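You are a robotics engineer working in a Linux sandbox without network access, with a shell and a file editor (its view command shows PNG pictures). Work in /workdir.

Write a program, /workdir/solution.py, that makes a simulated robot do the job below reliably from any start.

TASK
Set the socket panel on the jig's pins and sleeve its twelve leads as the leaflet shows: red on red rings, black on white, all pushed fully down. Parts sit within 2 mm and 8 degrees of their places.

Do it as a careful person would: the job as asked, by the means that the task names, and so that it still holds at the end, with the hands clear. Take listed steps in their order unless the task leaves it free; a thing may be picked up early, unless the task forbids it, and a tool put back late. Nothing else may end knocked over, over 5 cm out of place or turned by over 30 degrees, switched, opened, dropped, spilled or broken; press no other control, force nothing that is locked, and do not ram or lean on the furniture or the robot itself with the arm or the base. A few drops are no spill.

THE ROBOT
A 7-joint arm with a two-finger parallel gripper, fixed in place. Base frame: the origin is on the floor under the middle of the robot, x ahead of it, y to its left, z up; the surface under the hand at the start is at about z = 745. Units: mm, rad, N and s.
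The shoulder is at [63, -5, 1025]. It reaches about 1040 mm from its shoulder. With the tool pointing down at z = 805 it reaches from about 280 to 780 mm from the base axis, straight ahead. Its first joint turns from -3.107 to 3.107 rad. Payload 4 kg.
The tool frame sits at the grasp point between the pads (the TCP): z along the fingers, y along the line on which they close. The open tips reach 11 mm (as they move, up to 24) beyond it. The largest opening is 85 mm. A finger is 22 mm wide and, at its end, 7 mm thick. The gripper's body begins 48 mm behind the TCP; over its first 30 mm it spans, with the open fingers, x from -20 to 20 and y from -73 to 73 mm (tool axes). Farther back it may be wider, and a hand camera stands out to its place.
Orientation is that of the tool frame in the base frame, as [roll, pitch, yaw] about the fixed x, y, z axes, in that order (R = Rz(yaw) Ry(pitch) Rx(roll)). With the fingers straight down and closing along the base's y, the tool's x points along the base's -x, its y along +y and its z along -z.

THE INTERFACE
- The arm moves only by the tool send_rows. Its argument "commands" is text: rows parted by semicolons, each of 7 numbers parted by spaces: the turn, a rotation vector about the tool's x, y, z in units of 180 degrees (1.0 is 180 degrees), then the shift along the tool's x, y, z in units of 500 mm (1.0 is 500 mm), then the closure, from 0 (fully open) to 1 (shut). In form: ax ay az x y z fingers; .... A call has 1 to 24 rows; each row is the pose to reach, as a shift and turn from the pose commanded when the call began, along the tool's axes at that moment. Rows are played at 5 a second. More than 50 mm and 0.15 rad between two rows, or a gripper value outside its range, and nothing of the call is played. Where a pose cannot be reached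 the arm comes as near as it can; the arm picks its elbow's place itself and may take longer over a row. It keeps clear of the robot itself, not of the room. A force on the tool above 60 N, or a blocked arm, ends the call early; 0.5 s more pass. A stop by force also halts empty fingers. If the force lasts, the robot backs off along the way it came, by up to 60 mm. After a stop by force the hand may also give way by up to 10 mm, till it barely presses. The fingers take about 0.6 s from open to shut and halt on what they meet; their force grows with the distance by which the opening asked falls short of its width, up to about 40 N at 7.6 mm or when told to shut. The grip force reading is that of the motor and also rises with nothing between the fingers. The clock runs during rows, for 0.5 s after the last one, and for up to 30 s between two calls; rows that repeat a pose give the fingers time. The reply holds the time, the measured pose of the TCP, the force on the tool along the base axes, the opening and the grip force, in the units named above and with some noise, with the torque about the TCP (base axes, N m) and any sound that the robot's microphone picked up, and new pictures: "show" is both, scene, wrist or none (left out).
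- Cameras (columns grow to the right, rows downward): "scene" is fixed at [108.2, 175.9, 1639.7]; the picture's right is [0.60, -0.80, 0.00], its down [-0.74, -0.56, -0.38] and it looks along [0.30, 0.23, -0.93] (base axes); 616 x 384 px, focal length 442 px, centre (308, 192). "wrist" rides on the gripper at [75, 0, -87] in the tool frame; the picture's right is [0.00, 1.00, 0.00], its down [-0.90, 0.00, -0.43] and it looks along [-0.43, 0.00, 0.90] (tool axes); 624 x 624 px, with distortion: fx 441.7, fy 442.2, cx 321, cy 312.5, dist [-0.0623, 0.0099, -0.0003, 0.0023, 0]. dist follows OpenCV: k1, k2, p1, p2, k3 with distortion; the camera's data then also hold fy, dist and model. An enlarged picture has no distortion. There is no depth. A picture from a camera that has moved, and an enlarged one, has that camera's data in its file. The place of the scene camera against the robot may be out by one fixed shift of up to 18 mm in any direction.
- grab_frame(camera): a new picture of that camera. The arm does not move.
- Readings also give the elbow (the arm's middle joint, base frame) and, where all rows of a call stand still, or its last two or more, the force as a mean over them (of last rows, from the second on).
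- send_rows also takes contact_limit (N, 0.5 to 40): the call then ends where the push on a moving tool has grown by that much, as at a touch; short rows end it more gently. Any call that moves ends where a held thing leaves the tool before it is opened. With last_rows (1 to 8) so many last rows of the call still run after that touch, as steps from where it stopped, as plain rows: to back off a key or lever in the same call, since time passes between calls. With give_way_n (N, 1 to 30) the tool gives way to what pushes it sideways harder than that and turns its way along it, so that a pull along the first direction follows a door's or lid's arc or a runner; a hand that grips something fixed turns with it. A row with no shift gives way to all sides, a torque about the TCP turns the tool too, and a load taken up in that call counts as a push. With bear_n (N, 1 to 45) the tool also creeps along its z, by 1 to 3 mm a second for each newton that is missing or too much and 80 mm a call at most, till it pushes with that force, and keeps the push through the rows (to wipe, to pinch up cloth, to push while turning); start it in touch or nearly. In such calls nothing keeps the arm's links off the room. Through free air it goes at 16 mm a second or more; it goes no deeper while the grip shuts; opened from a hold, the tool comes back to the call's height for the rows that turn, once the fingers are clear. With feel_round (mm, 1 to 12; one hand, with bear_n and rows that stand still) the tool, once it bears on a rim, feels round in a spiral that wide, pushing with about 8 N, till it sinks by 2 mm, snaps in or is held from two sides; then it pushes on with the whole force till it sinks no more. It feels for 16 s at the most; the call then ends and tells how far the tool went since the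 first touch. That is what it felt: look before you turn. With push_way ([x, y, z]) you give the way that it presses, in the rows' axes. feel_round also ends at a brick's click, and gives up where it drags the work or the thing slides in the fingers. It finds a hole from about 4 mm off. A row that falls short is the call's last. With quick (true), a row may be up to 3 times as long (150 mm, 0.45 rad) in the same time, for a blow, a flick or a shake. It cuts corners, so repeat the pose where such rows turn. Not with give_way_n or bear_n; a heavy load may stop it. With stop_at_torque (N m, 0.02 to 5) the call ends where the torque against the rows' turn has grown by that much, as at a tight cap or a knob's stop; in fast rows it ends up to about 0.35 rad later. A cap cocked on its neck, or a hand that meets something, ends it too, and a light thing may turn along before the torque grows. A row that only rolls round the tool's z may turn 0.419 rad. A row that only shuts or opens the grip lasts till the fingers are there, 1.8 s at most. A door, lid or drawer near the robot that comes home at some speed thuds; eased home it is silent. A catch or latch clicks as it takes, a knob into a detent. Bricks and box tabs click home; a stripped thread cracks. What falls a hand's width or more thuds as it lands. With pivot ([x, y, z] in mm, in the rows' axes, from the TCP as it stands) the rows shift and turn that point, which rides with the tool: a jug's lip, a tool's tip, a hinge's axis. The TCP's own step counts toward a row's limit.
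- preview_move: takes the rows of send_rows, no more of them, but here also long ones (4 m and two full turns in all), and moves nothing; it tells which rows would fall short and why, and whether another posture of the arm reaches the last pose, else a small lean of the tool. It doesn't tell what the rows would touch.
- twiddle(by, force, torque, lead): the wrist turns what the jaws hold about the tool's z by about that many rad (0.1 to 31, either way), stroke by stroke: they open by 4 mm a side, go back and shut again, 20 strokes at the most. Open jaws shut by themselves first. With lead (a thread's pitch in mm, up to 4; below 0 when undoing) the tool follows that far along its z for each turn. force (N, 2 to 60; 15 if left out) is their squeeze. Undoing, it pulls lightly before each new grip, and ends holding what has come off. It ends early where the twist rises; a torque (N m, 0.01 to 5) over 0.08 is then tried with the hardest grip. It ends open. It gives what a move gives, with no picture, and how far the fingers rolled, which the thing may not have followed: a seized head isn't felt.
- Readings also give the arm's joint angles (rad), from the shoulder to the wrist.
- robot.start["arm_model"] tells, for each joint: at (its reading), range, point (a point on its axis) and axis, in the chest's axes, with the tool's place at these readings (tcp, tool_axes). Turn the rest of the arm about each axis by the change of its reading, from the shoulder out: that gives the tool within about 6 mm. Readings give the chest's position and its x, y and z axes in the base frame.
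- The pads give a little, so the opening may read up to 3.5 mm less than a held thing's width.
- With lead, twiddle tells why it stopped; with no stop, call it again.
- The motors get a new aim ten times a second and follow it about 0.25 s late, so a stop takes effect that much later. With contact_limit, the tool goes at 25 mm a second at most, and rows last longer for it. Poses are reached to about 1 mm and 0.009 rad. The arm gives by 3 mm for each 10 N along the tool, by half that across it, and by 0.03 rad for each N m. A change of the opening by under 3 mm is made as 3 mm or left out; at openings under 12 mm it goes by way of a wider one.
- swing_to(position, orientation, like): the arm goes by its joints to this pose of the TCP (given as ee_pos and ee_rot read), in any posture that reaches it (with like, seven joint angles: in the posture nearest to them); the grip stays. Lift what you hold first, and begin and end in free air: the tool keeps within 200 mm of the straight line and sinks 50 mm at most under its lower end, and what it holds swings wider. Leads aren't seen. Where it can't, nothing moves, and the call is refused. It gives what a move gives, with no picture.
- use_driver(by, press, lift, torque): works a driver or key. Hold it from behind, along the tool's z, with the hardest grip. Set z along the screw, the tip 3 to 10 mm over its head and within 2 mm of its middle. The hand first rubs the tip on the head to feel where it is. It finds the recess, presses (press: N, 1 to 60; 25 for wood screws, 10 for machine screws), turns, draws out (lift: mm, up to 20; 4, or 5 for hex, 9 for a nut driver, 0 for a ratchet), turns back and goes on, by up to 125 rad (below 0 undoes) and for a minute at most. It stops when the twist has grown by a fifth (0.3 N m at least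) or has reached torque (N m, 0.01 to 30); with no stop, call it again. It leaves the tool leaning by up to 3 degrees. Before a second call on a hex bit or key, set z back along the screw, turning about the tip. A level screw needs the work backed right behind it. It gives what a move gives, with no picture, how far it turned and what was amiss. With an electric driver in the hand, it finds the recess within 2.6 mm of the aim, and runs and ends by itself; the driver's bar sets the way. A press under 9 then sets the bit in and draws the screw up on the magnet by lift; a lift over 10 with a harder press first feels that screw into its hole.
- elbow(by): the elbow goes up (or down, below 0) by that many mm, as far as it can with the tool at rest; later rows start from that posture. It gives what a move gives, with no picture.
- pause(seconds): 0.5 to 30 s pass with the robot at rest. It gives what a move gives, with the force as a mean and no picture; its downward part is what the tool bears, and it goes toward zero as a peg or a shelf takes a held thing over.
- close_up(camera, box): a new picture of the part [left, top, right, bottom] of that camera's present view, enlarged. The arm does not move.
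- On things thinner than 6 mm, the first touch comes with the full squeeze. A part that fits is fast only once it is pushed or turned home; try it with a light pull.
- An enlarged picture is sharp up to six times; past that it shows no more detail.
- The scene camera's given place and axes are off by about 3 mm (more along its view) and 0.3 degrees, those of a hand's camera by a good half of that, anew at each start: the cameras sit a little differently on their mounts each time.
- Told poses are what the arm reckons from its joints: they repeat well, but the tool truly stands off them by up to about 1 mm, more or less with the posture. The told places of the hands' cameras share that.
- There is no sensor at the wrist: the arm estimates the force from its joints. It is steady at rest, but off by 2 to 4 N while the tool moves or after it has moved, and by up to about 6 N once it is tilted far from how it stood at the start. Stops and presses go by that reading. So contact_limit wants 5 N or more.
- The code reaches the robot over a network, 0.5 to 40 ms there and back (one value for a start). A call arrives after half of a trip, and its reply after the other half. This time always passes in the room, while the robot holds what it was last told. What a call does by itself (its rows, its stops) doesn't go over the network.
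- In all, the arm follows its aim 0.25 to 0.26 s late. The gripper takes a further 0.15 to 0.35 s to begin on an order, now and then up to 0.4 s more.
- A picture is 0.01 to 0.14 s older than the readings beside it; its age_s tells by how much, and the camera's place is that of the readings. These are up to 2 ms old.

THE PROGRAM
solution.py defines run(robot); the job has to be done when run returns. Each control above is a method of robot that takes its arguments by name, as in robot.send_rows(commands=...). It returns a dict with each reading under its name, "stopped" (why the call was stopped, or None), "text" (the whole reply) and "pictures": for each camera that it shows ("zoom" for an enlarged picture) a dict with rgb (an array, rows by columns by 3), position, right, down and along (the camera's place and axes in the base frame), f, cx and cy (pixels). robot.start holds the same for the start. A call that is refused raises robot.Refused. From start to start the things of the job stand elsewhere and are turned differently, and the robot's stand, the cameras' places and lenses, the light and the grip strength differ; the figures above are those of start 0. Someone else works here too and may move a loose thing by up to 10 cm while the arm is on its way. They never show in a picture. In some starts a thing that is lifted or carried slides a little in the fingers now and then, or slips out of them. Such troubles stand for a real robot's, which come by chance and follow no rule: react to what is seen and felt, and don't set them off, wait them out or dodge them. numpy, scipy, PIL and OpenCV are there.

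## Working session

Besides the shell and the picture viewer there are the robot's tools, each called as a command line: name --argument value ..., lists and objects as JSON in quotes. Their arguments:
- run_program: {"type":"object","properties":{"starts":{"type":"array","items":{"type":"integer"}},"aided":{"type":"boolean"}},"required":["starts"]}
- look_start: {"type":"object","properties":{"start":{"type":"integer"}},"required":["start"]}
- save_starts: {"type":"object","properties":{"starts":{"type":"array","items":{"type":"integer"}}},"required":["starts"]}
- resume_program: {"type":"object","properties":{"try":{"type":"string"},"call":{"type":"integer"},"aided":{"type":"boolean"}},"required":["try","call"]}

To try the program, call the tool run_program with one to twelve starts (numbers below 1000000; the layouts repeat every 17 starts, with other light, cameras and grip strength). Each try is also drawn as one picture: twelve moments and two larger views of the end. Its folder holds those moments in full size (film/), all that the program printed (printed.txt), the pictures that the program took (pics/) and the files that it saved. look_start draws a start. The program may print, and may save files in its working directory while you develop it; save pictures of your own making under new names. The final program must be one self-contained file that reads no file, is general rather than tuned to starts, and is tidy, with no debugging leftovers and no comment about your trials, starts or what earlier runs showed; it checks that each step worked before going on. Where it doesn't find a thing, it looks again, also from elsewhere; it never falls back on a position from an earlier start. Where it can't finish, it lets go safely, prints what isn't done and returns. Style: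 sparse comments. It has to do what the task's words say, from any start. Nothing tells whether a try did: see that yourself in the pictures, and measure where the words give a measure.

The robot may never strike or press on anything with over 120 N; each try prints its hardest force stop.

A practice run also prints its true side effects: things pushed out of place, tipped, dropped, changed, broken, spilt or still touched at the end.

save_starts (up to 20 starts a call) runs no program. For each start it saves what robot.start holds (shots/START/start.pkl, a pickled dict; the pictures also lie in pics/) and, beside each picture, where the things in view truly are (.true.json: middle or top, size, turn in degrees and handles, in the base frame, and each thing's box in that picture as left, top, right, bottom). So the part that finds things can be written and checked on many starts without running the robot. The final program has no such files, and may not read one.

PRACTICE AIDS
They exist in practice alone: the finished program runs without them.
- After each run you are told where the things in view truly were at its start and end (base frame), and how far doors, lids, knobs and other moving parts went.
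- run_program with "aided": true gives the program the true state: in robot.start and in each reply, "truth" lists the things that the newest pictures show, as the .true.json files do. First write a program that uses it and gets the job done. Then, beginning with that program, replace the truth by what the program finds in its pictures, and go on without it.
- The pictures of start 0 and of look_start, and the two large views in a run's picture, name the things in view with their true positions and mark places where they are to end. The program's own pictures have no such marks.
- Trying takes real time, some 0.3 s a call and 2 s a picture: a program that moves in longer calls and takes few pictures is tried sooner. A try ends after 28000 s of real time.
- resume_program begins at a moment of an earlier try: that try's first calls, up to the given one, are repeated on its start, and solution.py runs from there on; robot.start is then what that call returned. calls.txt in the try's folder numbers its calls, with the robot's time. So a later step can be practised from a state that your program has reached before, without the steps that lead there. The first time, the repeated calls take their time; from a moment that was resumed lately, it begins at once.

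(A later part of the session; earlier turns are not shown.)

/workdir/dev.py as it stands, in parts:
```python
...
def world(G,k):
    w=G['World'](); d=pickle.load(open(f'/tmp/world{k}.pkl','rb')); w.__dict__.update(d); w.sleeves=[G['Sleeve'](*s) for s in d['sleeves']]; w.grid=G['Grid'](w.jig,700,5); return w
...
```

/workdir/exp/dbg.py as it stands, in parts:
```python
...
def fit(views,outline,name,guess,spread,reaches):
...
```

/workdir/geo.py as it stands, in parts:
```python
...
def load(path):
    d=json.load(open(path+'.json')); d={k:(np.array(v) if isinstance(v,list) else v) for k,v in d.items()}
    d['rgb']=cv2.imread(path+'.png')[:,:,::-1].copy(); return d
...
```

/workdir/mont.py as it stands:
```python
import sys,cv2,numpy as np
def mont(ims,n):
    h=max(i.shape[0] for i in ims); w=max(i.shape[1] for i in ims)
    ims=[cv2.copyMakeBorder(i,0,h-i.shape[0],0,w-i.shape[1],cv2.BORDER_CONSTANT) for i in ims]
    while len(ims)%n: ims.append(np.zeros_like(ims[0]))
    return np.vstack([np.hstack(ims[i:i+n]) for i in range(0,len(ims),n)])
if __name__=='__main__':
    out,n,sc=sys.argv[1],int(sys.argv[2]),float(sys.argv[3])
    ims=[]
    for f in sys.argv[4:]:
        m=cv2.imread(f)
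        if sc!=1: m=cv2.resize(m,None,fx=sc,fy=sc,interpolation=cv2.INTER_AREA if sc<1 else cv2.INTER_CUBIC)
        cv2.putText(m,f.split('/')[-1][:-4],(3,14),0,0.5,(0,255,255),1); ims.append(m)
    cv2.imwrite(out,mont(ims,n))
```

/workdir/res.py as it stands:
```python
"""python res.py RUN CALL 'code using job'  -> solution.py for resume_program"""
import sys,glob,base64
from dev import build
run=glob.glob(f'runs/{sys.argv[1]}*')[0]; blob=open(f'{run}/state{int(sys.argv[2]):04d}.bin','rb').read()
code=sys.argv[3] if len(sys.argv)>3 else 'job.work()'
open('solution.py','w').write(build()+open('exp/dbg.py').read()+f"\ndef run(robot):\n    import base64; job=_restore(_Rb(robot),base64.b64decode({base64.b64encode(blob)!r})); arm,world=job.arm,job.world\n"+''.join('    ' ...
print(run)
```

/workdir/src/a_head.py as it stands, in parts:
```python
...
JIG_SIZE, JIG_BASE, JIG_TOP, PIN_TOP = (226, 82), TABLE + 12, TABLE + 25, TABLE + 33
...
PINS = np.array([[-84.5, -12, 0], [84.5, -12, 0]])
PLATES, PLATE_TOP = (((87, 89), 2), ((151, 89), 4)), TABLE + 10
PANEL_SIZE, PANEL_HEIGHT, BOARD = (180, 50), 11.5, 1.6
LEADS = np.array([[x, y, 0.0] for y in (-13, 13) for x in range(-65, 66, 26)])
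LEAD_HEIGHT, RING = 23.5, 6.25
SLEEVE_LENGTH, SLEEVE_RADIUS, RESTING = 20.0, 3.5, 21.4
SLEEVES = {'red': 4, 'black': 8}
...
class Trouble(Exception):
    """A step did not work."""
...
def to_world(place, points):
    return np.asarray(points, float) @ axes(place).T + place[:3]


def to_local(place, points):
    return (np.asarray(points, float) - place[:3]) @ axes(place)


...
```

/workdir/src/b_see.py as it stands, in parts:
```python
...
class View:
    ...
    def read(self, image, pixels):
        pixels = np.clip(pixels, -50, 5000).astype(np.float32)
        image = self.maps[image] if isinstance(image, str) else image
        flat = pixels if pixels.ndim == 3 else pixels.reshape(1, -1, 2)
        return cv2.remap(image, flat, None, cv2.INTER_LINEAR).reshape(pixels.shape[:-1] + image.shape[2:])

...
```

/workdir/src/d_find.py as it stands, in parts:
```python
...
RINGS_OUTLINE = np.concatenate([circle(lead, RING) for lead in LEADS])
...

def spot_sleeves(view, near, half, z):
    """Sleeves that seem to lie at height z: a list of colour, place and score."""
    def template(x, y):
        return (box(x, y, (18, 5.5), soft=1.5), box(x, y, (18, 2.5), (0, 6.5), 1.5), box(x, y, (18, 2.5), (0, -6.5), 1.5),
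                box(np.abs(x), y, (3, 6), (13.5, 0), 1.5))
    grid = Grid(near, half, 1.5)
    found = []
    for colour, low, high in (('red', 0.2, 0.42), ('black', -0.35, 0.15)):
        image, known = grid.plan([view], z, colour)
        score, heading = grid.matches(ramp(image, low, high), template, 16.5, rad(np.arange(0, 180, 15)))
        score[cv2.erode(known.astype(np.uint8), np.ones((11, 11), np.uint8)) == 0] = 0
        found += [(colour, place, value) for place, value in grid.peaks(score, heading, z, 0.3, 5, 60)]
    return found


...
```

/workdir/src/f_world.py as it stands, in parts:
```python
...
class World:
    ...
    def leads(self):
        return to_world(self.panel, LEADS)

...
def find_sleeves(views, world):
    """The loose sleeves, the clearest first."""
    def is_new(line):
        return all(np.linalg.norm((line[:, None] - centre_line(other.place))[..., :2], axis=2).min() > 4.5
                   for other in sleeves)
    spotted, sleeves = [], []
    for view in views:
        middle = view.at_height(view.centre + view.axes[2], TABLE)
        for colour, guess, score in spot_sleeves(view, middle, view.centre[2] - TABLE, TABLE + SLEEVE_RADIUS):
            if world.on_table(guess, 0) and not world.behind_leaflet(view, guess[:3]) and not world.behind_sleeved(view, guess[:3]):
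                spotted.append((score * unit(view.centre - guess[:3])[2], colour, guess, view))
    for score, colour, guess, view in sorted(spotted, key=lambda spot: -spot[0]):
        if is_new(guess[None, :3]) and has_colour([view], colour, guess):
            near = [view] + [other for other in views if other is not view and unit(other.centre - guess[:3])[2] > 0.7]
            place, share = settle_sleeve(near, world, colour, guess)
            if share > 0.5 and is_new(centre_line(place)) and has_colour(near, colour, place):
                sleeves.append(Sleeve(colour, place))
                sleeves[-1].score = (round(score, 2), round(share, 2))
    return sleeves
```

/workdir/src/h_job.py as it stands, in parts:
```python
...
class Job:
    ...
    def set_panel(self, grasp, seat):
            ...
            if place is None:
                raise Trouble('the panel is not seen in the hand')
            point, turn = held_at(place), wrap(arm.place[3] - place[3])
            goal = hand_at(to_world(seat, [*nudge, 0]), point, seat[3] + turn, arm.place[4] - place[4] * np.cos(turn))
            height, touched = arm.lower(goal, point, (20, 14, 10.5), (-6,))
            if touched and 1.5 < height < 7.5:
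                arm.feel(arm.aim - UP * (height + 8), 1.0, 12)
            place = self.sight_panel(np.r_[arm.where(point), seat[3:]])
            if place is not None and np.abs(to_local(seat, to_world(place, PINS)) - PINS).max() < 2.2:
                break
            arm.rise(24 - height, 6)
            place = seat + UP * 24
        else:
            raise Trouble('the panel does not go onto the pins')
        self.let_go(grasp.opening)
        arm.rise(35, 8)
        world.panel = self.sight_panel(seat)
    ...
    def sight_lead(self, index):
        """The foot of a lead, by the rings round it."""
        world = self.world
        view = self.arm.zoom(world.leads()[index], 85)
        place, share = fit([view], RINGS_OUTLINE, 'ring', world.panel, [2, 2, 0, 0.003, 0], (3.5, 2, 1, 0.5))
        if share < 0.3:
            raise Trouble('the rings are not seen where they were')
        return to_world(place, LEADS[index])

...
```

```bash
cd /workdir && sed -n 320,342p src/h_job.py; cat runs/028*/printed.txt | cut -c1-220; ls runs/028*
```

```text
        else:
            raise Trouble('the panel does not go onto the pins')
        self.let_go(grasp.opening)
        arm.rise(35, 8)
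        world.panel = self.sight_panel(seat)
        if world.panel is None:
            raise Trouble('the panel is not seen on the jig')
        self.seated = np.abs(to_local(seat, to_world(world.panel, PINS)) - PINS).max() < 1.2
        if self.seated:
            world.panel[[2, 4]] = JIG_TOP + BOARD, 0
        return self.seated

    def put_back(self):
        place, grasp = self.held
        self.go(grasp.hand(place) + UP * HOVER)
        self.arm.lower(grasp.hand(place), TIP, (20,), (-7,))
        self.let_go(grasp.opening)
        self.arm.rise(HOVER)

    def read_rings(self):
        """Glare pales a red ring, so each counts by its reddest look from several sides."""
        world = self.world
        rings = circle(np.zeros(3), RING - 1.7, 16)[:, 0]
  fit1 dark 0.86 [2.81, -0.57, -2.09, 0.0, 0.0] moved [2.81, -0.57, -2.09, 0.0, 0.0]
[4s #2] survey
[12s #8] inspect [393.09, 482.15, 770.0, 5.5, 0.0]
   fit2 white 0.93 [392.17, 482.25, 770.0, 5.5, 0.0] moved [-0.92, 0.1, 0.0, -0.0, 0.0]
  fit3 white 0.91 [390.4, 481.55, 769.99, 5.5, 0.0] moved [-1.77, -0.7, -0.01, 0.0, 0.0]
[33s #14] take_panel G(turn0 t0 a0 s0 o64 m5.0)
   fit4 ring 0.99 [479.41, 184.4, 756.78, 2.15, -0.0] moved [-0.0, 0.0, -0.01, -0.0, 0.0]
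 lower -> (-0.35,False) w 63.9 F [-0.1, 0.0, 0.2]
  take_panel -> True w 49.9
[50s #24] set_panel G(turn0 t0 a0 s0 o64 m5.0) [390.4, 481.55, 771.59, 5.5, 0.0]
   fit5 ring 0.96 [390.3, 480.04, 795.38, 5.5, 0.0] moved [0.0, -0.0, 0.0, -0.0, 0.0]
 lower -> (1.64,True) w 49.9 F [-1.5, 0.9, 1.0]
   fit6 ring 0.94 [390.38, 480.86, 772.84, 5.5, 0.0] moved [0.0, -0.0, -0.0, 0.0, 0.0]
   fit7 ring 0.97 [390.39, 480.84, 772.76, 5.5, 0.0] moved [0.0, -0.0, -0.01, -0.0, 0.0]
  set_panel -> False w 64.8
[68s #37] inspect [392.17, 482.25, 770.0, 5.5, 0.0]
   fit8 white 0.45 [392.62, 482.87, 770.0, 5.5, 0.0] moved [0.45, 0.62, 0.0, -0.0, 0.0]
  fit9 white 0.53 [390.64, 481.72, 770.24, 5.5, 0.0] moved [-1.53, -0.53, 0.24, 0.01, 0.0]
[79s #44] take_panel G(turn0 t0 a0 s0 o64 m5.0)
   fit10 ring 0.99 [390.45, 480.81, 772.72, 5.5, 0.0] moved [0.0, -0.0, -0.01, -0.0, -0.0]
 lower -> (0.43,False) w 64.5 F [-0.7, -0.1, 0.7]
  take_panel -> True w 49.9
[91s #53] set_panel G(turn0 t0 a0 s0 o64 m5.0) [390.64, 481.72, 771.84, 5.5, 0.0]
   fit11 ring 0.96 [390.14, 480.64, 794.83, 5.5, -0.0] moved [0.0, -0.0, -0.0, 0.0, -0.0]
 lower -> (1.33,True) w 49.9 F [-1.2, 0.4, -0.7]
   fit12 ring 0.95 [390.84, 480.97, 772.75, 5.5, 0.0] moved [0.0, -0.0, 0.0, 0.0, 0.0]
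   fit13 ring 0.98 [390.57, 481.13, 772.88, 5.5, 0.0] moved [0.0, -0.0, -0.0, -0.0, 0.0]
  set_panel -> False w 64.8
[101s #64] inspect [392.17, 482.25, 770.0, 5.5, 0.0]
   fit14 white 0.36 [392.54, 482.9, 770.0, 5.5, 0.0] moved [0.37, 0.65, 0.0, 0.0, 0.0]
  fit15 white 0.50 [389.4, 480.84, 770.15, 5.5, 0.0] moved [-2.77, -1.41, 0.15, -0.0, 0.0]
[112s #71] take_panel G(turn0 t0 a0 s0 o64 m5.0)
   fit16 ring 0.99 [390.81, 481.04, 772.72, 5.5, 0.0] moved [0.0, -0.0, -0.0, -0.0, -0.0]
 lower -> (0.23,False) w 64.5 F [-2.4, 0.2, 0.5]
  take_panel -> True w 49.9
[124s #80] set_panel G(turn0 t0 a0 s0 o64 m5.0) [389.4, 480.84, 771.75, 5.5, 0.0]
   fit17 ring 0.96 [388.99, 480.03, 794.82, 5.49, 0.0] moved [0.0, -0.0, 0.0, -0.0, 0.0]
 lower -> (1.44,True) w 49.9 F [0.7, 3.7, -1.0]
   fit18 ring 0.96 [390.48, 480.94, 772.68, 5.5, 0.0] moved [0.0, -0.0, -0.0, 0.0, 0.0]
   fit19 ring 0.97 [390.37, 480.69, 772.73, 5.5, 0.0] moved [0.0, -0.0, -0.0, 0.0, 0.0]
  set_panel -> True w 64.8
[135s #91] read_rings
  read_rings -> list12 w 85.2
['black', 'red', 'black', 'black', 'red', 'black', 'red', 'black', 'black', 'red', 'black', 'black']
[143s #98] take_sleeve red[591.9, 195.0, 748.5, 1.8] G(turn0 t-30 a6.5 s0 o16.0 m4.5)
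 [148s #101] sight red[591.9, 195.0, 748.5, 1.8]
    fit20 red 1.00 [590.87, 195.21, 748.5, 1.76, 0.0] moved [0.0, -0.0, 0.0, -0.0, 0.0]
   sight -> [590.87, 195.21, 748.5, 1.76, 0.0] w 16.1
 lower -> (-0.21,True) w 16.1 F [1.0, -0.1, 0.3]
  take_sleeve -> True w 7.1
[160s #110] mount 1 red
 [164s #112] sight_held red
    fit21 red 0.95 [376.36, 494.97, 817.08, 2.35, 1.57] moved [-0.01, 0.16, 1.21, 0.0, -0.01]
   sight_held -> ([-3.88, 0.12, 28.24],1.05) w 7.1
   fit22 ring 0.97 [390.01, 483.62, 771.6, 5.5, 0.0] moved [-0.36, 2.93, 0.0, -0.0, 0.0]
 [164s #114] lay_down
  lower -> (-0.04,True) w 7.1 F [0.9, -0.4, 0.6]
  mount -> False w 16.1
[176s #121] press 1
   fit23 ring 0.75 [391.72, 481.09, 771.6, 5.5, 0.0] moved [1.35, 0.4, 0.0, -0.0, 0.0]
 lower -> (-9.16,False) w 0.0 F [-0.6, -0.3, -0.4]
 lower -> (-9.16,False) w 0.0 F [-1.8, 1.1, -0.8]
 lower -> (-8.76,False) w 0.0 F [-0.2, 0.3, -1.2]
 lower -> (-8.56,False) w 0.0 F [-0.6, -0.3, -0.7]
 lower -> (-9.16,False) w 0.0 F [-0.4, 0.7, -0.6]
 lower -> (-8.96,False) w 0.0 F [-0.5, 0.3, -0.8]
Traceback (most recent call last):
  File "solution.py", line 1544, in run
    i=job.colours.index('red'); job.fetch('red'); job.mount(i,'red'); job.press(i)
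                                                                      ~~~~~~~~~^^^
  File "solution.py", line 1486, in g
    try: r=f(self,*a,**k)
           ~^^^^^^^^^^^^^
  File "solution.py", line 1396, in press
    raise Trouble('a sleeve does not go home')
<run_path>.Trouble: a sleeve does not go home
calls.txt
film
film.png
fit001.jpg
fit002.jpg
fit003.jpg
fit004.jpg
fit005.jpg
fit006.jpg
fit007.jpg
fit008.jpg
fit009.jpg
fit010.jpg
fit011.jpg
fit012.jpg
fit013.jpg
fit014.jpg
fit015.jpg
fit016.jpg
fit017.jpg
fit018.jpg
fit019.jpg
fit020.jpg
fit021.jpg
fit022.jpg
fit023.jpg
pics
printed.txt
solution.py
state0002.bin
state0008.bin
state0014.bin
state0024.bin
state0037.bin
state0044.bin
state0053.bin
state0064.bin
state0071.bin
state0080.bin
state0091.bin
state0098.bin
state0110.bin
state0121.bin
```

```bash
cd /workdir && ls runs exp; python - <<'E'
import json,glob
d=json.load(open(glob.glob('shots/0/pics/*scene*.true.json')[0] if glob.glob('shots/0/pics/*scene*.true.json') else glob.glob('shots/0/**/*.true.json',recursive=True)[0]))
for t in (d if isinstance(d,list) else d.get('things',d)): print(t)
E
grep -l "781" runs/*/printed.txt
```

```text
exp:
base.py
dbg.py
e1.py
e10.py
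e11.py
e12.py
e13.py
e14.py
e2.py
e3.py
e4.py
e5.py
e6.py
e7.py
e8.py
e9.py
k0.py

runs:
002_start1
003_start0
004_start0
005_start0
006_start0
007_start0
008_start0
009_start16
010_start16
011_start0
012_start0
013_start0
014_start0
015_start0
016_start0
017_start17
017_start18
017_start19
017_start20
017_start21
017_start22
017_start23
017_start24
017_start25
018_start23
019_start43
019_start44
019_start45
019_start46
019_start47
019_start48
019_start49
019_start50
021_start43
022_start105
022_start23
022_start25
022_start34
022_start35
022_start36
022_start38
022_start39
022_start41
022_start43
023_start43
024_start43
025_start0
026_start6
027_start6
028_start16
{'name': 'twelve-up socket panel', 'centre': [390.0, 318.0, 763.0], 'size': [180.0, 50.0, 35.0], 'yaw': -44.0, 'tilt': 0, 'foot_top_z': [745.0, 780.0], 'box': [295, 201, 382, 236]}
{'name': 'long black sleeve', 'centre': [447.0, 572.0, 749.0], 'size': [7.0, 7.0, 20.0], 'yaw': 55.0, 'tilt': 90, 'foot_top_z': [745.0, 752.0]}
{'name': 'long black sleeve', 'centre': [442.0, 500.0, 748.0], 'size': [7.0, 7.0, 20.0], 'yaw': 141.0, 'tilt': 90, 'foot_top_z': [744.0, 753.0]}
{'name': 'long black sleeve', 'centre': [586.0, 421.0, 749.0], 'size': [7.0, 7.0, 20.0], 'yaw': -177.0, 'tilt': 90, 'foot_top_z': [745.0, 752.0]}
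{'name': 'long black sleeve', 'centre': [530.0, 227.0, 749.0], 'size': [7.0, 7.0, 20.0], 'yaw': -176.0, 'tilt': 90, 'foot_top_z': [745.0, 752.0], 'box': [404, 190, 413, 197]}
{'name': 'long black sleeve', 'centre': [297.0, 412.0, 749.0], 'size': [7.0, 7.0, 20.0], 'yaw': 163.0, 'tilt': 90, 'foot_top_z': [745.0, 752.0], 'box': [273, 222, 280, 231]}
{'name': 'long black sleeve', 'centre': [235.0, 464.0, 749.0], 'size': [7.0, 7.0, 20.0], 'yaw': 23.0, 'tilt': 90, 'foot_top_z': [745.0, 752.0], 'box': [233, 233, 244, 238]}
{'name': 'long black sleeve', 'centre': [527.0, 492.0, 749.0], 'size': [7.0, 7.0, 20.0], 'yaw': 68.0, 'tilt': 90, 'foot_top_z': [745.0, 752.0]}
{'name': 'long black sleeve', 'centre': [519.0, 330.0, 761.0], 'size': [7.0, 7.0, 20.0], 'yaw': -120.0, 'tilt': 90, 'foot_top_z': [757.0, 764.0], 'box': [363, 167, 373, 173]}
{'name': 'long red sleeve', 'centre': [458.0, 494.0, 748.0], 'size': [7.0, 7.0, 20.0], 'yaw': 78.0, 'tilt': 90, 'foot_top_z': [744.0, 753.0], 'box': [288, 148, 297, 156]}
{'name': 'long red sleeve', 'centre': [624.0, 281.0, 748.0], 'size': [7.0, 7.0, 20.0], 'yaw': -48.0, 'tilt': 90, 'foot_top_z': [744.0, 753.0]}
{'name': 'long red sleeve', 'centre': [465.0, 180.0, 749.0], 'size': [7.0, 7.0, 20.0], 'yaw': -177.0, 'tilt': 90, 'foot_top_z': [745.0, 752.0], 'box': [406, 225, 416, 233]}
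{'name': 'long red sleeve', 'centre': [452.0, 338.0, 749.0], 'size': [7.0, 7.0, 20.0], 'yaw': 109.0, 'tilt': 90, 'foot_top_z': [745.0, 752.0], 'box': [344, 187, 349, 197]}
{'name': 'leaflet', 'centre': [602.0, 598.0, 878.0], 'size': [420.0, 193.0, 265.0], 'yaw': -45.0, 'tilt': 0, 'foot_top_z': [745.0, 1010.0], 'box': [178, 0, 386, 132]}
runs/005_start0/printed.txt
```

```bash
cd /workdir && for r in 005 006 007 008 009 010 011 012 013 014 015 016; do echo == $r; tail -c 700 runs/$r*/printed.txt; done; cat exp/e9.py | head -90
```

```text
== 005
 0] [0. 0. 0.] [-3.137, -0.003, 2.353]
[0, 0.2, 0] [0. 0. 0.] [-3.137, -0.003, 2.353]
[0, -1, 0] [-0.5 -1.5 -0.2] [-3.137, -0.003, 2.353]
[0, 0, 0.3] [-0.1  0.2 -0.2] [-3.137, -0.005, 2.353]
[0, 0, -0.3] [0.  0.  0.1] [-3.137, -0.003, 2.353]
[0, 0, 0] [0. 0. 0.] [-3.137, -0.003, 2.353]
[0, 0, 0] [0. 0. 0.] [-3.137, -0.003, 2.353]
{'stopped': None, 'text': 'would fall short: row 2 (row 2: joint 4, 6 at its end (1 is at the shoulder); short by 307.0 mm and 0.0 rad; no clear posture reaches the last pose from here)', 'would fall short': 'row 2 (row 2: joint 4, 6 at its end (1 is at the shoulder); short by 307.0 mm and 0.0 rad; no clear posture reaches the last pose from here)', 'pictures': {}}
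== 006
 [-0.11 -0.08  0.01] next [0.2 0.4 0. ] [-0.11 -0.08  0.01]
6 1 [0.7 0.  0.1] [-0.11 -0.08  0.01] next [0.8 0.3 0.4] [-0.11 -0.08  0.01]
6 1 [0.5 0.4 0.2] [-0.11 -0.08  0.01] next [0.6 0.  0.7] [-0.11 -0.08  0.01]
3 1 [0.5 0.1 0.9] [-0.11 -0.08  0.01] next [0.4 0.  0. ] [-0.11 -0.08  0.01]
3 1 [0.6 0.4 1.1] [-0.11 -0.08  0.01] next [0.3 0.3 1.2] [-0.11 -0.08  0.01]
15 5 [-0.1  0.3  0.3] [-0.01 -0.1  -0.08] next [-0.1  0.3  0.6] [-0.04 -0.07 -0.04]
15 5 [0.2 0.3 0.5] [-0.04 -0.07 -0.04] next [0.  0.6 0.2] [-0.04 -0.07 -0.04]
servo [0.1, 0.18, 0.27, 0.76, 0.85, 0.59]
servo [0.84, 0.21, 0.14, 0.14, 0.14, 0.14]
servo [0.59, 0.65, 0.41, 0.41, 0.53, 0.5]
servo [0.82, 0.63, 0.94, 0.65, 0.53, 0.74]
== 007
1.4, 203.0, 847.4] [-3.109, 0.614, -1.885] F [1.8, -1.0, -2.6] w 0.0 32.0 None
hover 51.3 [443.3, 315.4, 815.0] [2.963, -1.093, 2.107] F [5.3, 1.3, -1.8] w 0.0 32.3 None
over 74.0 [358.9, 533.0, 792.4] [3.049, -0.953, 1.646] F [3.7, -1.4, -1.6] w 16.7 0.0 None
touch 76.2 [359.6, 533.8, 780.8] [3.049, -0.95, 1.642] F [4.4, 0.4, -1.4] w 16.7 0.0 None
[360.87880624 546.80177095 758.06767485]
shut 78.7 [359.2, 534.0, 782.0] [3.049, -0.95, 1.644] F [4.5, 0.8, -1.4] w 0.0 32.2 None
[360.45280015 547.00430256 759.26767485]
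up 79.8 [355.5, 527.6, 851.5] [3.049, -0.948, 1.644] F [3.6, -0.2, -2.4] w 0.0 31.9 None
hover 87.4 [430.8, 348.4, 823.4] [3.039, 0.646, 1.89] F [-2.9, 1.2, 1.6] w 0.0 32.2 None
== 008
in _run_module_as_main
  File "<frozen runpy>", line 88, in _run_code
  File "solution.py", line 106, in run
    p=pick(a,S,head,t,al); R=a.cR
  File "solution.py", line 97, in pick
    a.swk(p+[0,0,150],R); a.go(p+[0,0,8],g=0.8); a.say('over'); a.pic('over')
    ~~~~~^^^^^^^^^^^^^^^
  File "solution.py", line 62, in swk
    q=s.kin.posture(np.array(p,float),R,np.array(s.r['joint angles'])); r=s.sw(p,R,like=[float(v) for v in q])
                                                                                                           ^
TypeError: 'NoneType' object is not iterable
== 009
[323.482 175.952 973.186]
swing [-0.05  1.19 -0.8   1.61 -0.15  1.92  1.9 ] [ 0.    0.03 -0.01 -0.02  0.01 -0.   -0.01] None (array([-0.35, -0.01,  0.41]), array([-0.23, -0.03, -0.04]))
swing [-0.05  1.19 -0.8   1.61 -0.15  1.92 -2.81] [ 0.05 -0.02  0.1  -0.02 -0.02  0.01  0.08] None (array([-0.05, -0.01, -0.09]), array([-0.12, -0.13,  0.12]))
== 010
[473.479 184.626 955.174]
swing [ 0.63  0.64  0.    1.6   0.44  1.2  -0.98] [ 0.01  0.    0.02 -0.   -0.02 -0.    0.02] None (array([-0.39, -0.45, -0.09]), array([ 0.05,  0.25, -0.  ]))
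swing [0.63 0.64 0.   1.6  0.44 1.2  0.59] [-0.01  0.   -0.01 -0.    0.    0.01 -0.  ] None (array([-0.29,  0.05,  0.21]), array([-0.03,  0.06, -0.2 ]))
== 011
swing [ 0.31  0.8   0.    1.29  0.    1.05 -1.1 ] [ 0.01 -0.    0.03  0.   -0.02 -0.    0.01] None (array([ 0.2, -0.1,  0. ]), array([-0.11, -0.06, -0.21]))
back 9 4.7 tip z 755.0
back 11 7.6 tip z 755.0
back 13 9.3 tip z 749.0
back 15 10.7 tip z 749.3
back 17 12.7 tip z 749.0
back 19 15.7 tip z 744.9
back 21 17.5 tip z 744.8
side 8 7.8 tip z 755.2
side 10 10.0 tip z 755.1
side 12 12.4 tip z 755.2
side 14 13.9 tip z 745.1
block 12 8.4 tip z 764.9
block 14 10.3 tip z 764.9
block 16 12.6 tip z 757.1
block 18 14.2 tip z 757.1
block 20 16.2 tip z 757.0
block 22 17.7 tip z 757.0
== 012
13.6, 796.3] [-3.141, -1.045, -0.784] F [-2.2, 2.5, 2.3] w 7.2 40.0 None
[-0.2 -0.7  0.9]
-1 65.2 [373.8, 314.0, 795.0] [-3.141, -1.045, -0.784] F [-2.1, 2.6, 2.5] w 7.2 39.2 None
[ 0.  -0.3 -0.4]
-3 66.1 [373.6, 313.9, 792.7] [-3.141, -1.045, -0.784] F [-2.1, 2.4, 2.6] w 7.2 39.7 None
[-0.2 -0.4 -2.7]
-5 67.0 [373.7, 313.8, 790.6] [-3.141, -1.045, -0.784] F [-2.2, 2.3, 1.9] w 7.2 40.1 None
[-0.1 -0.5 -4.8]
-7 68.0 [373.7, 313.8, 789.2] [-3.141, -1.045, -0.784] F [-2.0, 2.5, 1.7] w 7.2 39.4 None
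[-0.1 -0.5 -6.2]
open 69.7 [373.7, 313.8, 789.2] [-3.141, -1.045, -0.784] F [-2.0, 2.4, 1.7] w 12.1 0.0 None
up 70.5 [373.5, 313.6, 803.9] [-3.141, -1.045, -0.784] F [-3.2, 2.5, 0.9] w 12.1 0.1 None
== 013
-3.134, -0.004, -0.785] F [0.2, -1.2, 5.2] w 0.0 8.9 stopped in row 13: the force on the tool changed by as much as was asked; the commanded pose now lies on the row's line, as far along as the tool got
779.7
30 93.0 [390.5, 299.4, 803.3] [-3.137, -0.007, -0.785] F [-0.3, 0.4, 4.3] w 0.0 8.7 stopped in row 16: the force on the tool changed by as much as was asked; the commanded pose now lies on the row's line, as far along as the tool got
779.5
802 777.9000000000001 [0.3, 0.2, 3.7]
801 777.8000000000001 [-0.2, -0.5, 6.5]
800 777.7 [-0.3, -0.5, 8.3]
799 777.7 [-0.5, -0.8, 10.4]
798 777.7 [-0.5, -0.8, 10.3]
797 777.6 [-0.9, -1.1, 12.3]
796 777.5 [-1.3, -1.1, 14.5]
795 777.5 [-1.9, -1.5, 16.7]
== 014

-2 766.8 [-0.1, -0.7, 0.7] 6.8 None
-4 768.6 [0.4, 0.0, 0.0] 6.8 None
-6 770.6 [0.1, -0.5, -0.4] 6.8 None
time: 107.8
ee_pos: [389.7, 298.7, 794.4]
ee_rot: [3.142, 0.0, -0.784]
force: [0.1, -0.5, -0.4]
mean force: [0.11, -0.65, -0.28]
moment: [0.16, -0.13, -0.16]
width: 6.8
grip_force: 39.3
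joint angles: [0.49, 0.7, -0.363, 1.836, 0.375, 0.674, -1.855]
elbow: [300.0, 121.8, 1347.9]
joints allow a turn about the tool's z of: [2.618, -5.585]
chest position: [-0.0, -0.1, 1024.8]
chest axes: [[1.0, 0.0, 0.0], [0.0, 1.0, 0.0], [0.0, 0.0, 1.0]]
swing [ 0.53  0.7  -0.53  2.33  2.84  1.11 -2.74] [-0.04  0.03 -0.07 -0.02 -0.02  0.01  0.06] None (array([0.4, 0.1, 0.4]), array([-0.3 ,  0.  , -0.19]))
== 015
table 744.9 [0.7, -0.5, 0.9]
board end 756.6 [0.0, -0.1, 2.1]
beside lead 756.3 [0.4, -1.5, 1.7]
 104.2 [397.6, 307.9, 803.3] [-3.14, -0.002, -0.77] F [0.6, -0.8, 2.9] w 25.9 0.0 None
800 779.6 [0.4, -0.4, 6.4] 25.9 None []
797 780.2 [-0.8, -2.3, 14.1] 22.0 None []
794 780.1 [-1.5, -2.9, 18.1] 22.3 None []
791 780.0 [-2.6, -4.1, 24.0] 22.9 None []
788 780.0 [-2.6, -4.2, 29.5] 22.9 None []
785 779.9 [-3.5, -5.1, 35.8] 23.2 None []
782 779.9 [-4.1, -6.4, 41.6] 23.6 None []
779 779.8 [-5.2, -7.6, 47.4] 23.9 None []
 124.4 [373.2, 343.8, 808.1] [3.135, 0.841, 1.915] F [-4.1, 2.5, 2.2] w 25.6 0.0 None
== 016
1 None
collar 775.8000000000001 2.0
 90.5 [398.9, 289.7, 802.7] [3.138, -0.002, -0.77] F [0.5, 0.1, -0.2] w 0.0 32.4 None
800 777.6 12.7 [1.4, 0.1, 2.6] 0.0 None []
797 777.4 12.9 [0.9, -0.7, 8.4] 0.0 None []
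794 777.2 13.0 [0.4, -1.4, 14.3] 0.0 None []
791 776.9 13.0 [-0.8, -3.1, 20.8] 0.0 None []
788 776.7 13.0 [-1.9, -4.3, 26.8] 0.0 None []
785 776.0 13.1 [-2.4, -5.3, 30.9] 0.0 None ['heard: snap']
782 776.0 13.1 [-3.5, -6.5, 37.6] 0.0 None []
779 775.9 13.0 [-3.5, -7.1, 43.5] 0.0 None []
776 775.9 13.1 [-4.4, -7.7, 47.1] 0.0 None []
swing [ 0.3   1.04 -0.89  2.24  2.84  1.28 -2.37] [-0.01  0.05 -0.03 -0.02  0.    0.02  0.05] None (array([ 0. , -0.1, -0.2]), array([-0.15, -0.01, -0.27]))
def run(robot):
    a=A(robot); print(robot.start['joint angles'],robot.start['arm_model']['range'])
    a.go([a.p[0],a.p[1],1090])
    first=True
    for az in (12,37,62):
        az=rad(az); P=[560*np.cos(az),560*np.sin(az),1090]
        if first: a.go(P,down(az+1.3)); first=False; print(a.r['joint angles'])
        a.go(P,down(az,rad(18))); print(a.r['joint angles'],a.r['elbow'])
    print(a.r['text'])
    r=robot.preview_move(commands='0 0 0 0 -0.1 0 0; 0 0 0 0 -0.2 0 0;0 0 0 0 0.1 0 0'); print(r)
```

View /workdir/runs/028_start16/film.png

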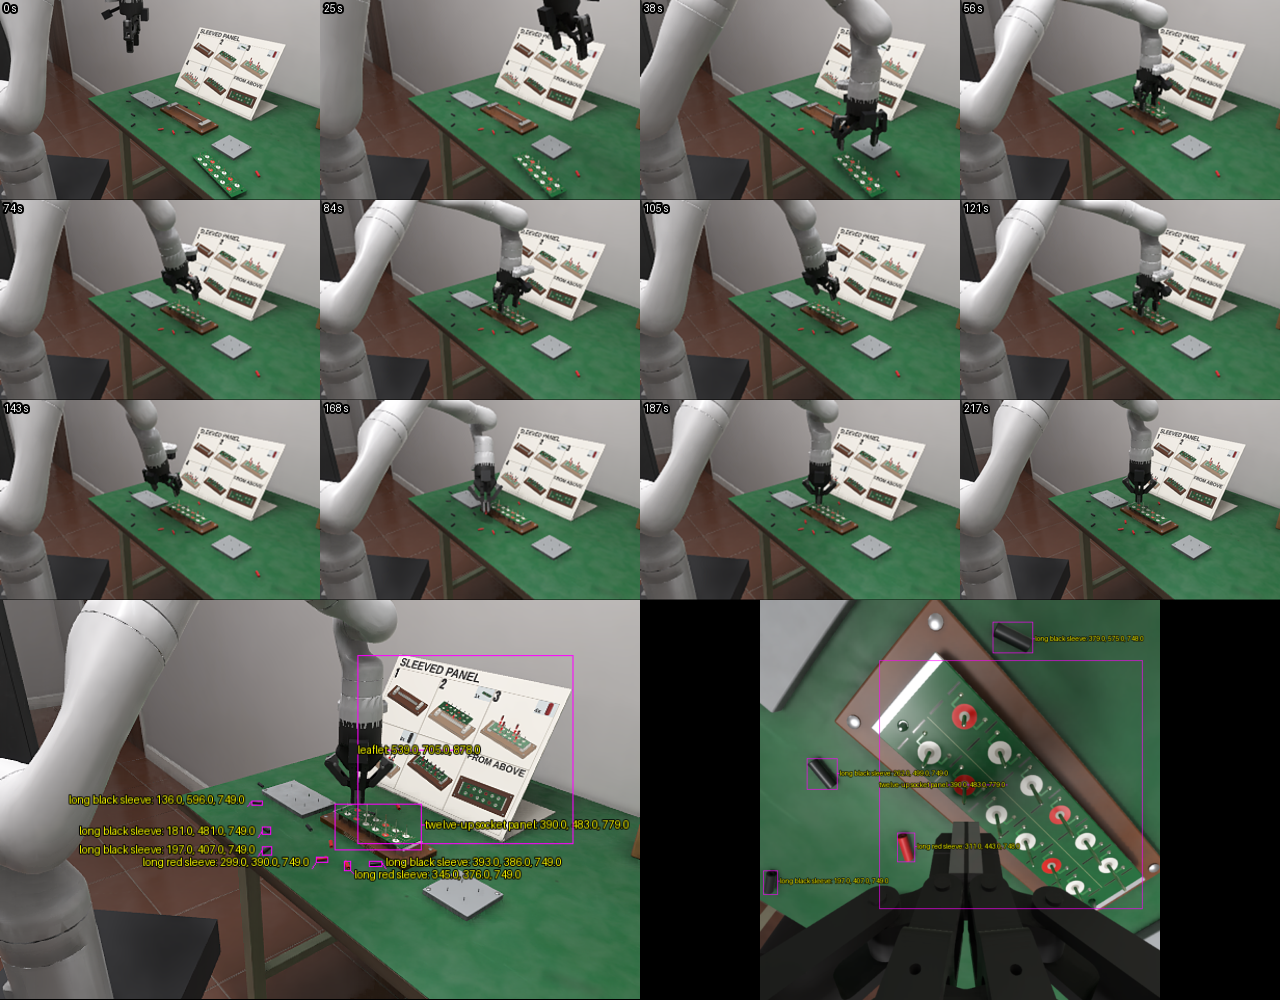

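```bash
cd /workdir && python - <<'E'
import re
def sub(f,a,b,n=1):
    s=open(f).read(); assert s.count(a)>=1,(f,a); open(f,'w').write(s.replace(a,b) if n==0 else s.replace(a,b,n))
sub('src/a_head.py','PANEL_SIZE, PANEL_HEIGHT, BOARD = (180, 50), 11.5, 1.6','PANEL_SIZE, PANEL_HEIGHT, BOARD = (180, 50), 11.75, 2.7')
sub('src/a_head.py','LEAD_HEIGHT, RING = 23.5, 6.25','LEAD_HEIGHT, RING = 23.25, 6.25')
sub('src/a_head.py','20.0, 3.5, 21.4','20.0, 3.5, 21.1')
sub('src/h_job.py','''        self.seated = np.abs(to_local(seat, to_world(world.panel, PINS)) - PINS).max() < 1.2
        if self.seated:
            world.panel[[2, 4]] = JIG_TOP + BOARD, 0
        return self.seated''','''        self.seated = sits_on(world.panel, seat)
        return self.seated''')
sub('src/h_job.py','if place is not None and np.abs(to_local(seat, to_world(place, PINS)) - PINS).max() < 2.2:','if place is not None and sits_on(place, seat):')
sub('src/h_job.py','''        place, share = fit([view], RINGS_OUTLINE, 'ring', world.panel, [2, 2, 0, 0.003, 0], (3.5, 2, 1, 0.5))
        if share < 0.3:
            raise Trouble('the rings are not seen where they were')
        return to_world(place, LEADS[index])''','''        place, _ = fit([view], RINGS_OUTLINE, 'ring', world.panel * [1, 1, 1, 1, 0], [3, 3, 0, 0.003, 0], (4.5, 2.5))
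        place, share = fit([view], RINGS_OUTLINE, 'ring', place, [1, 1, 1, 0.005, 0], (1.5, 0.8, 0.5))
        if share < 0.3:
            raise Trouble('the rings are not seen where they were')
        world.panel = place
        return world.leads()[index]''')
sub('src/d_find.py','''def spot_sleeves(''','''def sits_on(panel, seat):
    return bool((np.abs(to_local(seat, to_world(panel, PINS)) - PINS) < [3.5, 3.5, 1.8]).all())


def spot_sleeves(''')
sub('src/f_world.py',"                sleeves[-1].score = (round(score, 2), round(share, 2))\n","")
E
python res.py 028 110 "world.panel[2]=772.7; job.colours=['black', 'red', 'black', 'black', 'red', 'black', 'red', 'black', 'black', 'red', 'black', 'black']
job.mount(1,'red'); job.press(1); job.fetch('black'); job.mount(0,'black'); job.press(0); _dump(job)"; sed -n 105,114p runs/028*/calls.txt | cut -c1-150
```

```text
runs/028_start16
105 152.4 s send_rows
106 153.8 s send_rows
107 155.5 s send_rows
108 156.6 s send_rows
109 158.1 s send_rows
110 159.8 s send_rows
111 159.9 s preview_move
112 164.0 s send_rows
113 164.0 s close_up
114 164.1 s close_up
```

resume_program --try "028_start16" --call 110

```text
start 16: the program crashed; ended at 226 s after 46 calls; force stops 0; side effects: sl sleeve is still touched; picture: runs/029_start16/film.png
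truly, at the start (base frame, mm): twelve-up socket panel middle [478.0, 184.0, 763.0], turned 123.0 degrees; long black sleeve middle [379.0, 575.0, 748.0], turned 67.0 degrees; long black sleeve middle [197.0, 407.0, 749.0], turned 156.0 degrees; long black sleeve middle [181.0, 481.0, 749.0], turned -132.0 degrees; long black sleeve middle [393.0, 386.0, 749.0], turned -72.0 degrees; long black sleeve middle [335.0, 709.0, 749.0], turned 148.0 degrees; long black sleeve middle [125.0, 685.0, 749.0], turned -140.0 degrees; long black sleeve middle [262.0, 499.0, 749.0], turned 30.0 degrees; long black sleeve middle [136.0, 596.0, 749.0], turned -93.0 degrees; long red sleeve middle [299.0, 390.0, 749.0], turned 111.0 degrees; long red sleeve middle [435.0, 611.0, 749.0], turned 13.0 degrees; long red sleeve middle [589.0, 196.0, 749.0], turned -169.0 degrees; long red sleeve middle [345.0, 376.0, 749.0], turned 19.0 degrees
truly, at the end (base frame, mm): twelve-up socket panel middle [390.0, 483.0, 779.0], turned -45.0 degrees; long black sleeve middle [379.0, 575.0, 748.0], turned 67.0 degrees; long black sleeve middle [181.0, 481.0, 749.0], turned -132.0 degrees; long black sleeve middle [335.0, 709.0, 749.0], turned 148.0 degrees; long black sleeve middle [358.0, 516.0, 815.0], turned 0.0 degrees; long black sleeve middle [262.0, 499.0, 749.0], turned 30.0 degrees; long black sleeve middle [136.0, 596.0, 749.0], turned -93.0 degrees; long red sleeve middle [435.0, 611.0, 749.0], turned 13.0 degrees; leaflet middle [539.0, 705.0, 878.0], turned -44.0 degrees
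[0s #110] mount 1 red
 [164s #112] sight_held red
    fit1 red 0.95 [376.57, 495.14, 818.0, 2.36, 1.57] moved [-0.05, 0.13, 1.23, 0.0, -0.01]
   sight_held -> ([-3.86, 0.04, 28.23],1.05) w 7.1
   fit2 ring 0.97 [390.41, 482.8, 773.04, 5.5, 0.0] moved [0.15, -0.17, 0.34, -0.0, 0.0]
 lower -> (-7.46,False) w 7.1 F [-0.1, 1.0, -1.7]
 [174s #121] has_sleeve 1 red
    fit3 red 0.48 [363.14, 491.66, 808.25, 2.36, 1.57] moved [9.5, -9.53, 24.12, 0.0, 0.0]
   has_sleeve -> True w 12.1
  mount -> True w 12.1
[174s #122] press 1
   fit4 ring 0.94 [390.35, 483.32, 772.98, 5.5, 0.0] moved [0.02, -0.0, -0.06, -0.0, 0.0]
 lower -> (-0.43,True) w 0.0 F [-0.1, 0.9, -1.0]
 [184s #129] push -0.43
   push -> False w 0.0
 lower -> (0.31,True) w 0.0 F [-1.1, -0.7, 0.2]
 [191s #134] push 0.31
   HEARD ['heard: snap'] snap
   push -> True w 0.0
[196s #138] take_sleeve black[127.3, 685.6, 748.5, 2.3] G(turn180 t-30 a6.5 s0 o16.0 m4.5)
 [206s #142] sight black[127.3, 685.6, 748.5, 2.3]
    fit5 black 0.88 [123.83, 684.61, 748.5, 2.27, 0.0] moved [-0.03, 0.02, 0.0, 0.0, 0.0]
   sight -> [123.83, 684.61, 748.5, 2.27, 0.0] w 16.1
 lower -> (0.06,True) w 16.1 F [-1.0, 0.6, 1.0]
  take_sleeve -> True w 7.1
[218s #151] mount 0 black
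 [226s #154] sight_held black
    fit6 black 1.00 [358.74, 516.55, 816.01, 2.36, 1.57] moved [0.02, 0.02, 0.16, 0.0, -0.0]
   sight_held -> ([-4.83, 0.02, 28.69],1.05) w 7.1
   fit7 ring 0.00 [390.35, 483.32, 772.98, 5.5, 0.0] moved [0.0, 0.0, 0.0, 0.0, 0.0]
Traceback (most recent call last):
  File "solution.py", line 1549, in run
    job.mount(1,'red'); job.press(1); job.fetch('black'); job.mount(0,'black'); job.press(0); _dump(job)
                                                          ~~~~~~~~~^^^^^^^^^^^
  File "solution.py", line 1489, in g
    try: r=f(self,*a,**k)
           ~^^^^^^^^^^^^^
  File "solution.py", line 1360, in mount
    goal = hand_at(self.sight_lead(index) + nudge * direction(heading) + [0, 0, LEAD_HEIGHT], mouth, heading, tilt)
                   ~~~~~~~~~~~~~~~^^^^^^^
  File "solution.py", line 1324, in sight_lead
    raise Trouble('the rings are not seen where they were')
<run_path>.Trouble: the rings are not seen where they were
```

```bash
cd /workdir && ls runs/029*/ runs/029*/pics && python mont.py v/a.png 4 0.6 runs/029*/fit00[1-7].jpg
```

```text
runs/029_start16/:
calls.txt
film
film.png
fit001.jpg
fit002.jpg
fit003.jpg
fit004.jpg
fit005.jpg
fit006.jpg
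fit007.jpg
pics
printed.txt
solution.py
state0110.bin
state0122.bin
state0138.bin
state0151.bin

runs/029_start16/pics:
137_zoom.json
137_zoom.png
138_zoom.json
138_zoom.png
147_zoom.json
147_zoom.png
152_zoom.json
152_zoom.png
171_zoom.json
171_zoom.png
185_zoom.json
185_zoom.png
186_zoom.json
186_zoom.png
```

View /workdir/v/a.png

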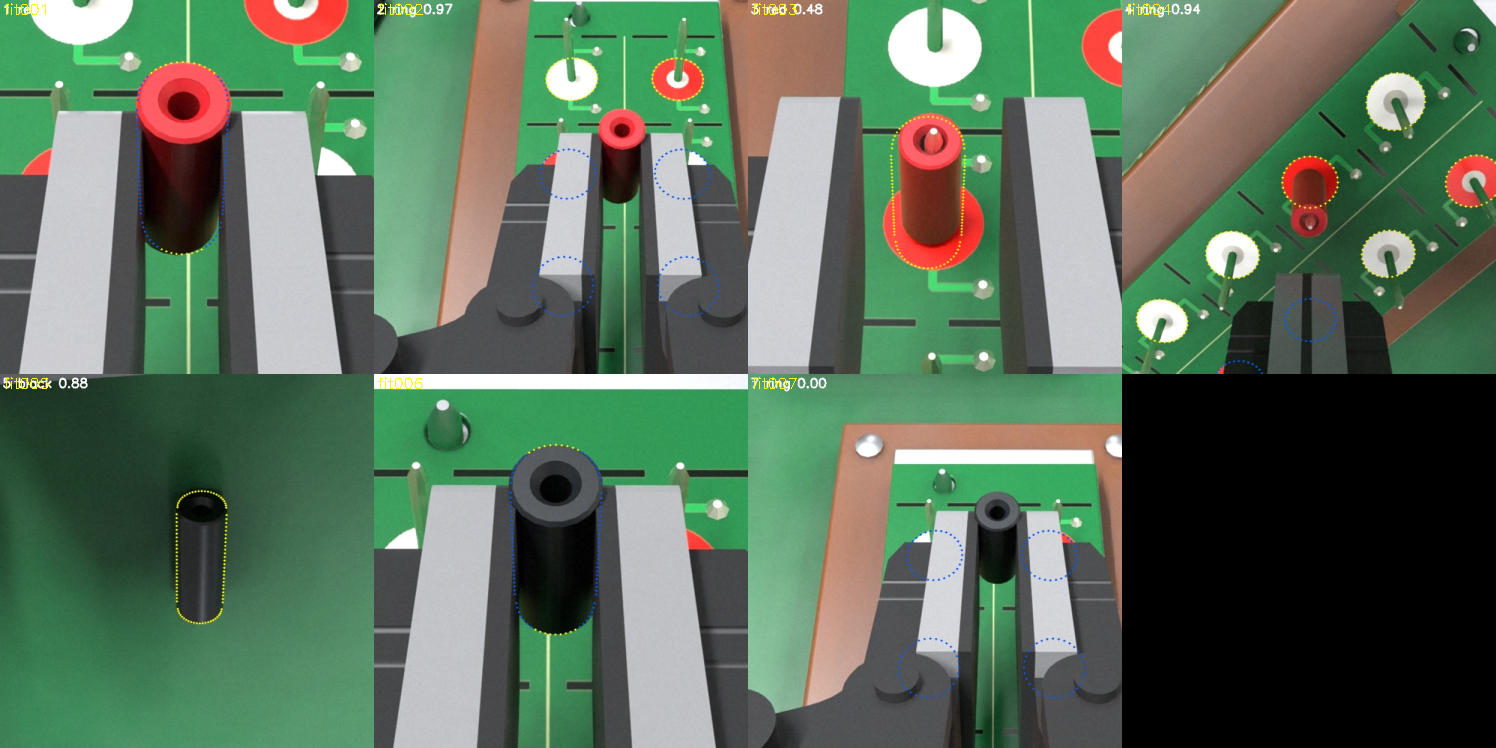

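```bash
cd /workdir && for r in 013 014 015 016; do echo == $r; sed -n '/^def run/,$p' runs/$r*/solution.py | tail -n 24 | cut -c1-200; done; cut -c1-130 runs/013*/printed.txt | head -60
```

```text
== 013
def run(robot):
    a=A(robot); a.g=0.86
    P=np.array([389.7,298.6,770.])
    a.view(P,190,rad(-70),rad(-20),off=rad(10)); 
    R=down(rad(-45)); a.go([P[0],P[1],820],R); a.go(g=1-4/85,hold=4); a.say(); a.zoom_at(a.p+a.R@[0,0,30],52)
    for lim in (5,10,20,30):
        a.go([P[0],P[1],810]); a.go([P[0],P[1],785],step=1.5,contact_limit=lim); a.say(lim); print(a.p[2]-23.8)
    a.go([P[0],P[1],808])
    for z in (802,801,800,799,798,797,796,795):
        a.go([P[0],P[1],z],hold=2); print(z,a.p[2]-23.8,a.r['force'])
    a.go([P[0],P[1],830])
    a.view(P,190,rad(-70),rad(-20),off=rad(10)); a.zoom_at(P,60)
== 014
def run(robot):
    a=A(robot); a.g=0.84
    P=np.array([389.9,298.4,770.])
    def side():
        a.go([a.cp[0],a.cp[1],850]); a.view(P,170,rad(-45),rad(-35),off=rad(10)); a.zoom_at(P,52); a.go(a.cp+[0,0,30])
    side()
    R=down(rad(-45)); a.go([P[0],P[1],820],R,hold=2)
    a.go([P[0],P[1],788],step=10); a.go(g=1,hold=3); a.say('grip')
    z0=a.cp[2]
    for dz in (2,4,6,8,10,12,14,16):
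        r=a.go([P[0],P[1],z0-dz],hold=2); print(dz,round(a.p[2]-23.8,1),r['force'],r['width'],r['stopped'],[k for k in r if 'sound' in k or 'hear' in k])
    a.go([P[0],P[1],z0]); a.go(g=0.84,hold=3); a.go([P[0],P[1],830]); side()
    a.go([P[0],P[1],820],R,hold=2)
    a.go([P[0],P[1],788],step=10); a.go(g=1,hold=3); a.say('grip')
    for dz in (2,4,6):
        r=a.go([P[0],P[1],z0+dz],hold=2); print(-dz,round(a.p[2]-23.8,1),r['force'],r['width'],r['stopped'])
    print(r['text']); a.pic()
    a.go(g=0.84,hold=3); a.go([P[0],P[1],850]); side()
    a.kin=Kin(pickle.loads(K0))
    a.go([P[0],P[1],950]); a.swk([450,450,950],down(rad(45),rad(70))); a.pic(); a.zoom_at([555,555,810],70); a.zoom_at([650,460,810],70)
== 015
def run(robot):
    a=A(robot); a.g=1
    P=np.array([389.9,298.4,770.]); e=np.array([np.cos(rad(-44)),np.sin(rad(-44)),0]); n=np.array([-e[1],e[0],0]); C=np.array([390,317.6,0])
    def touch(Q,nm,z=800):
        a.go([Q[0],Q[1],815]); a.go([Q[0],Q[1],z]); a.go([Q[0],Q[1],765],step=2,contact_limit=5); print(nm,round(a.p[2]-23.8,2),a.r['force']); a.go([Q[0],Q[1],815])
    R=down(rad(46)); a.go([P[0],P[1],850]); a.go([P[0],P[1],850],R,hold=2)
    touch(C+e*105,'table',780); touch(C+e*85+n*10,'board end',790)
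    R=down(rad(-44)); a.go([P[0],P[1],850],R,g=0.97,hold=4)
    a.go(g=1,hold=3)
    touch(C-e*(65+11+2.5)+n*13,'beside lead',790)
    a.go(g=0.7,hold=3); Q=P+n*(a.r['width']/2-1.5); 
    a.go([Q[0],Q[1],830]); a.go([Q[0],Q[1],803],step=5); a.say()
    for z in range(800,776,-3):
        r=a.go([Q[0],Q[1],z],hold=2); print(z,round(a.p[2]-23.2,1),r['force'],r['width'],r['stopped'],[l for l in r['text'].split('\n') if 'sound' in l or 'hear' in l or 'click' in l])
        if r['force'][2]>45: break
    a.go([Q[0],Q[1],850]); a.view(P,170,rad(-45),rad(-35),off=rad(10)); a.zoom_at(P,52); a.go(a.cp+[0,0,60])
    a.go([350,350,900],down(rad(90))); a.view(P-[0,0,8],170,rad(110),rad(-48),off=rad(0)); a.say(); a.zoom_at(P-[0,0,8],52)
== 016
def run(robot):
    a=A(robot); a.g=1
    P=np.array([389.9,298.4,770.]); e=np.array([np.cos(rad(-44)),np.sin(rad(-44)),0]); n=np.array([-e[1],e[0],0]); C=np.array([390,317.6,0])
    R=down(rad(-44)); a.go([P[0],P[1],850]); a.go([P[0],P[1],850],R,hold=2)
    # collar on a bare lead
    Q=P+e*26
    a.go(g=0.85,hold=2); a.go([Q[0],Q[1],800],step=10); a.go(g=1-3/85,hold=4); a.say(); a.go([Q[0],Q[1],775],step=2,contact_limit=5); print('collar',a.p[2]-23.8,a.r['width']); a.go(g=0.85,hold=2); a.g
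    Q=P+e*12.6
    a.go([Q[0],Q[1],830]); a.go([Q[0],Q[1],803],step=5); a.say()
    for z in range(800,770,-3):
        r=a.go([Q[0],Q[1],z],hold=2); print(z,round(a.p[2]-23.8,1),round((a.p-P)@e,1),r['force'],r['width'],r['stopped'],[l for l in r['text'].split('\n') if 'sound' in l or 'hear' in l or 'click' in 
        if r['force'][2]>46: break
    a.go([Q[0],Q[1],850]); a.view(P,170,rad(-45),rad(-35),off=rad(10)); a.zoom_at(P,52); a.go(a.cp+[0,0,60])
    a.kin=Kin(pickle.loads(K0))
    a.go([P[0],P[1],950],g=0); a.swk([470,470,900],down(rad(45),rad(70))); a.pic(); a.zoom_at([555,555,810],52); a.zoom_at([590,520,810],52)
 78.4 [390.1, 298.5, 820.5] [-3.138, -0.002, -0.783] F [-0.2, -0.1, 0.8] w 4.0 0.1 None
5 81.3 [390.1, 298.7, 801.8] [-3.138, -0.002, -0.783] F [-0.3, 0.1, 2.0] w 4.0 0.1 stopped in row 8: the force on the tool changed
778.0
10 84.6 [389.7, 299.1, 801.7] [-3.14, -0.002, -0.783] F [0.7, -0.4, 1.9] w 4.0 0.3 stopped in row 10: the force on the tool change
777.9000000000001
20 88.5 [390.6, 300.0, 803.5] [-3.134, -0.004, -0.785] F [0.2, -1.2, 5.2] w 0.0 8.9 stopped in row 13: the force on the tool chang
779.7
30 93.0 [390.5, 299.4, 803.3] [-3.137, -0.007, -0.785] F [-0.3, 0.4, 4.3] w 0.0 8.7 stopped in row 16: the force on the tool chang
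779.5
802 777.9000000000001 [0.3, 0.2, 3.7]
801 777.8000000000001 [-0.2, -0.5, 6.5]
800 777.7 [-0.3, -0.5, 8.3]
799 777.7 [-0.5, -0.8, 10.4]
798 777.7 [-0.5, -0.8, 10.3]
797 777.6 [-0.9, -1.1, 12.3]
796 777.5 [-1.3, -1.1, 14.5]
795 777.5 [-1.9, -1.5, 16.7]
```

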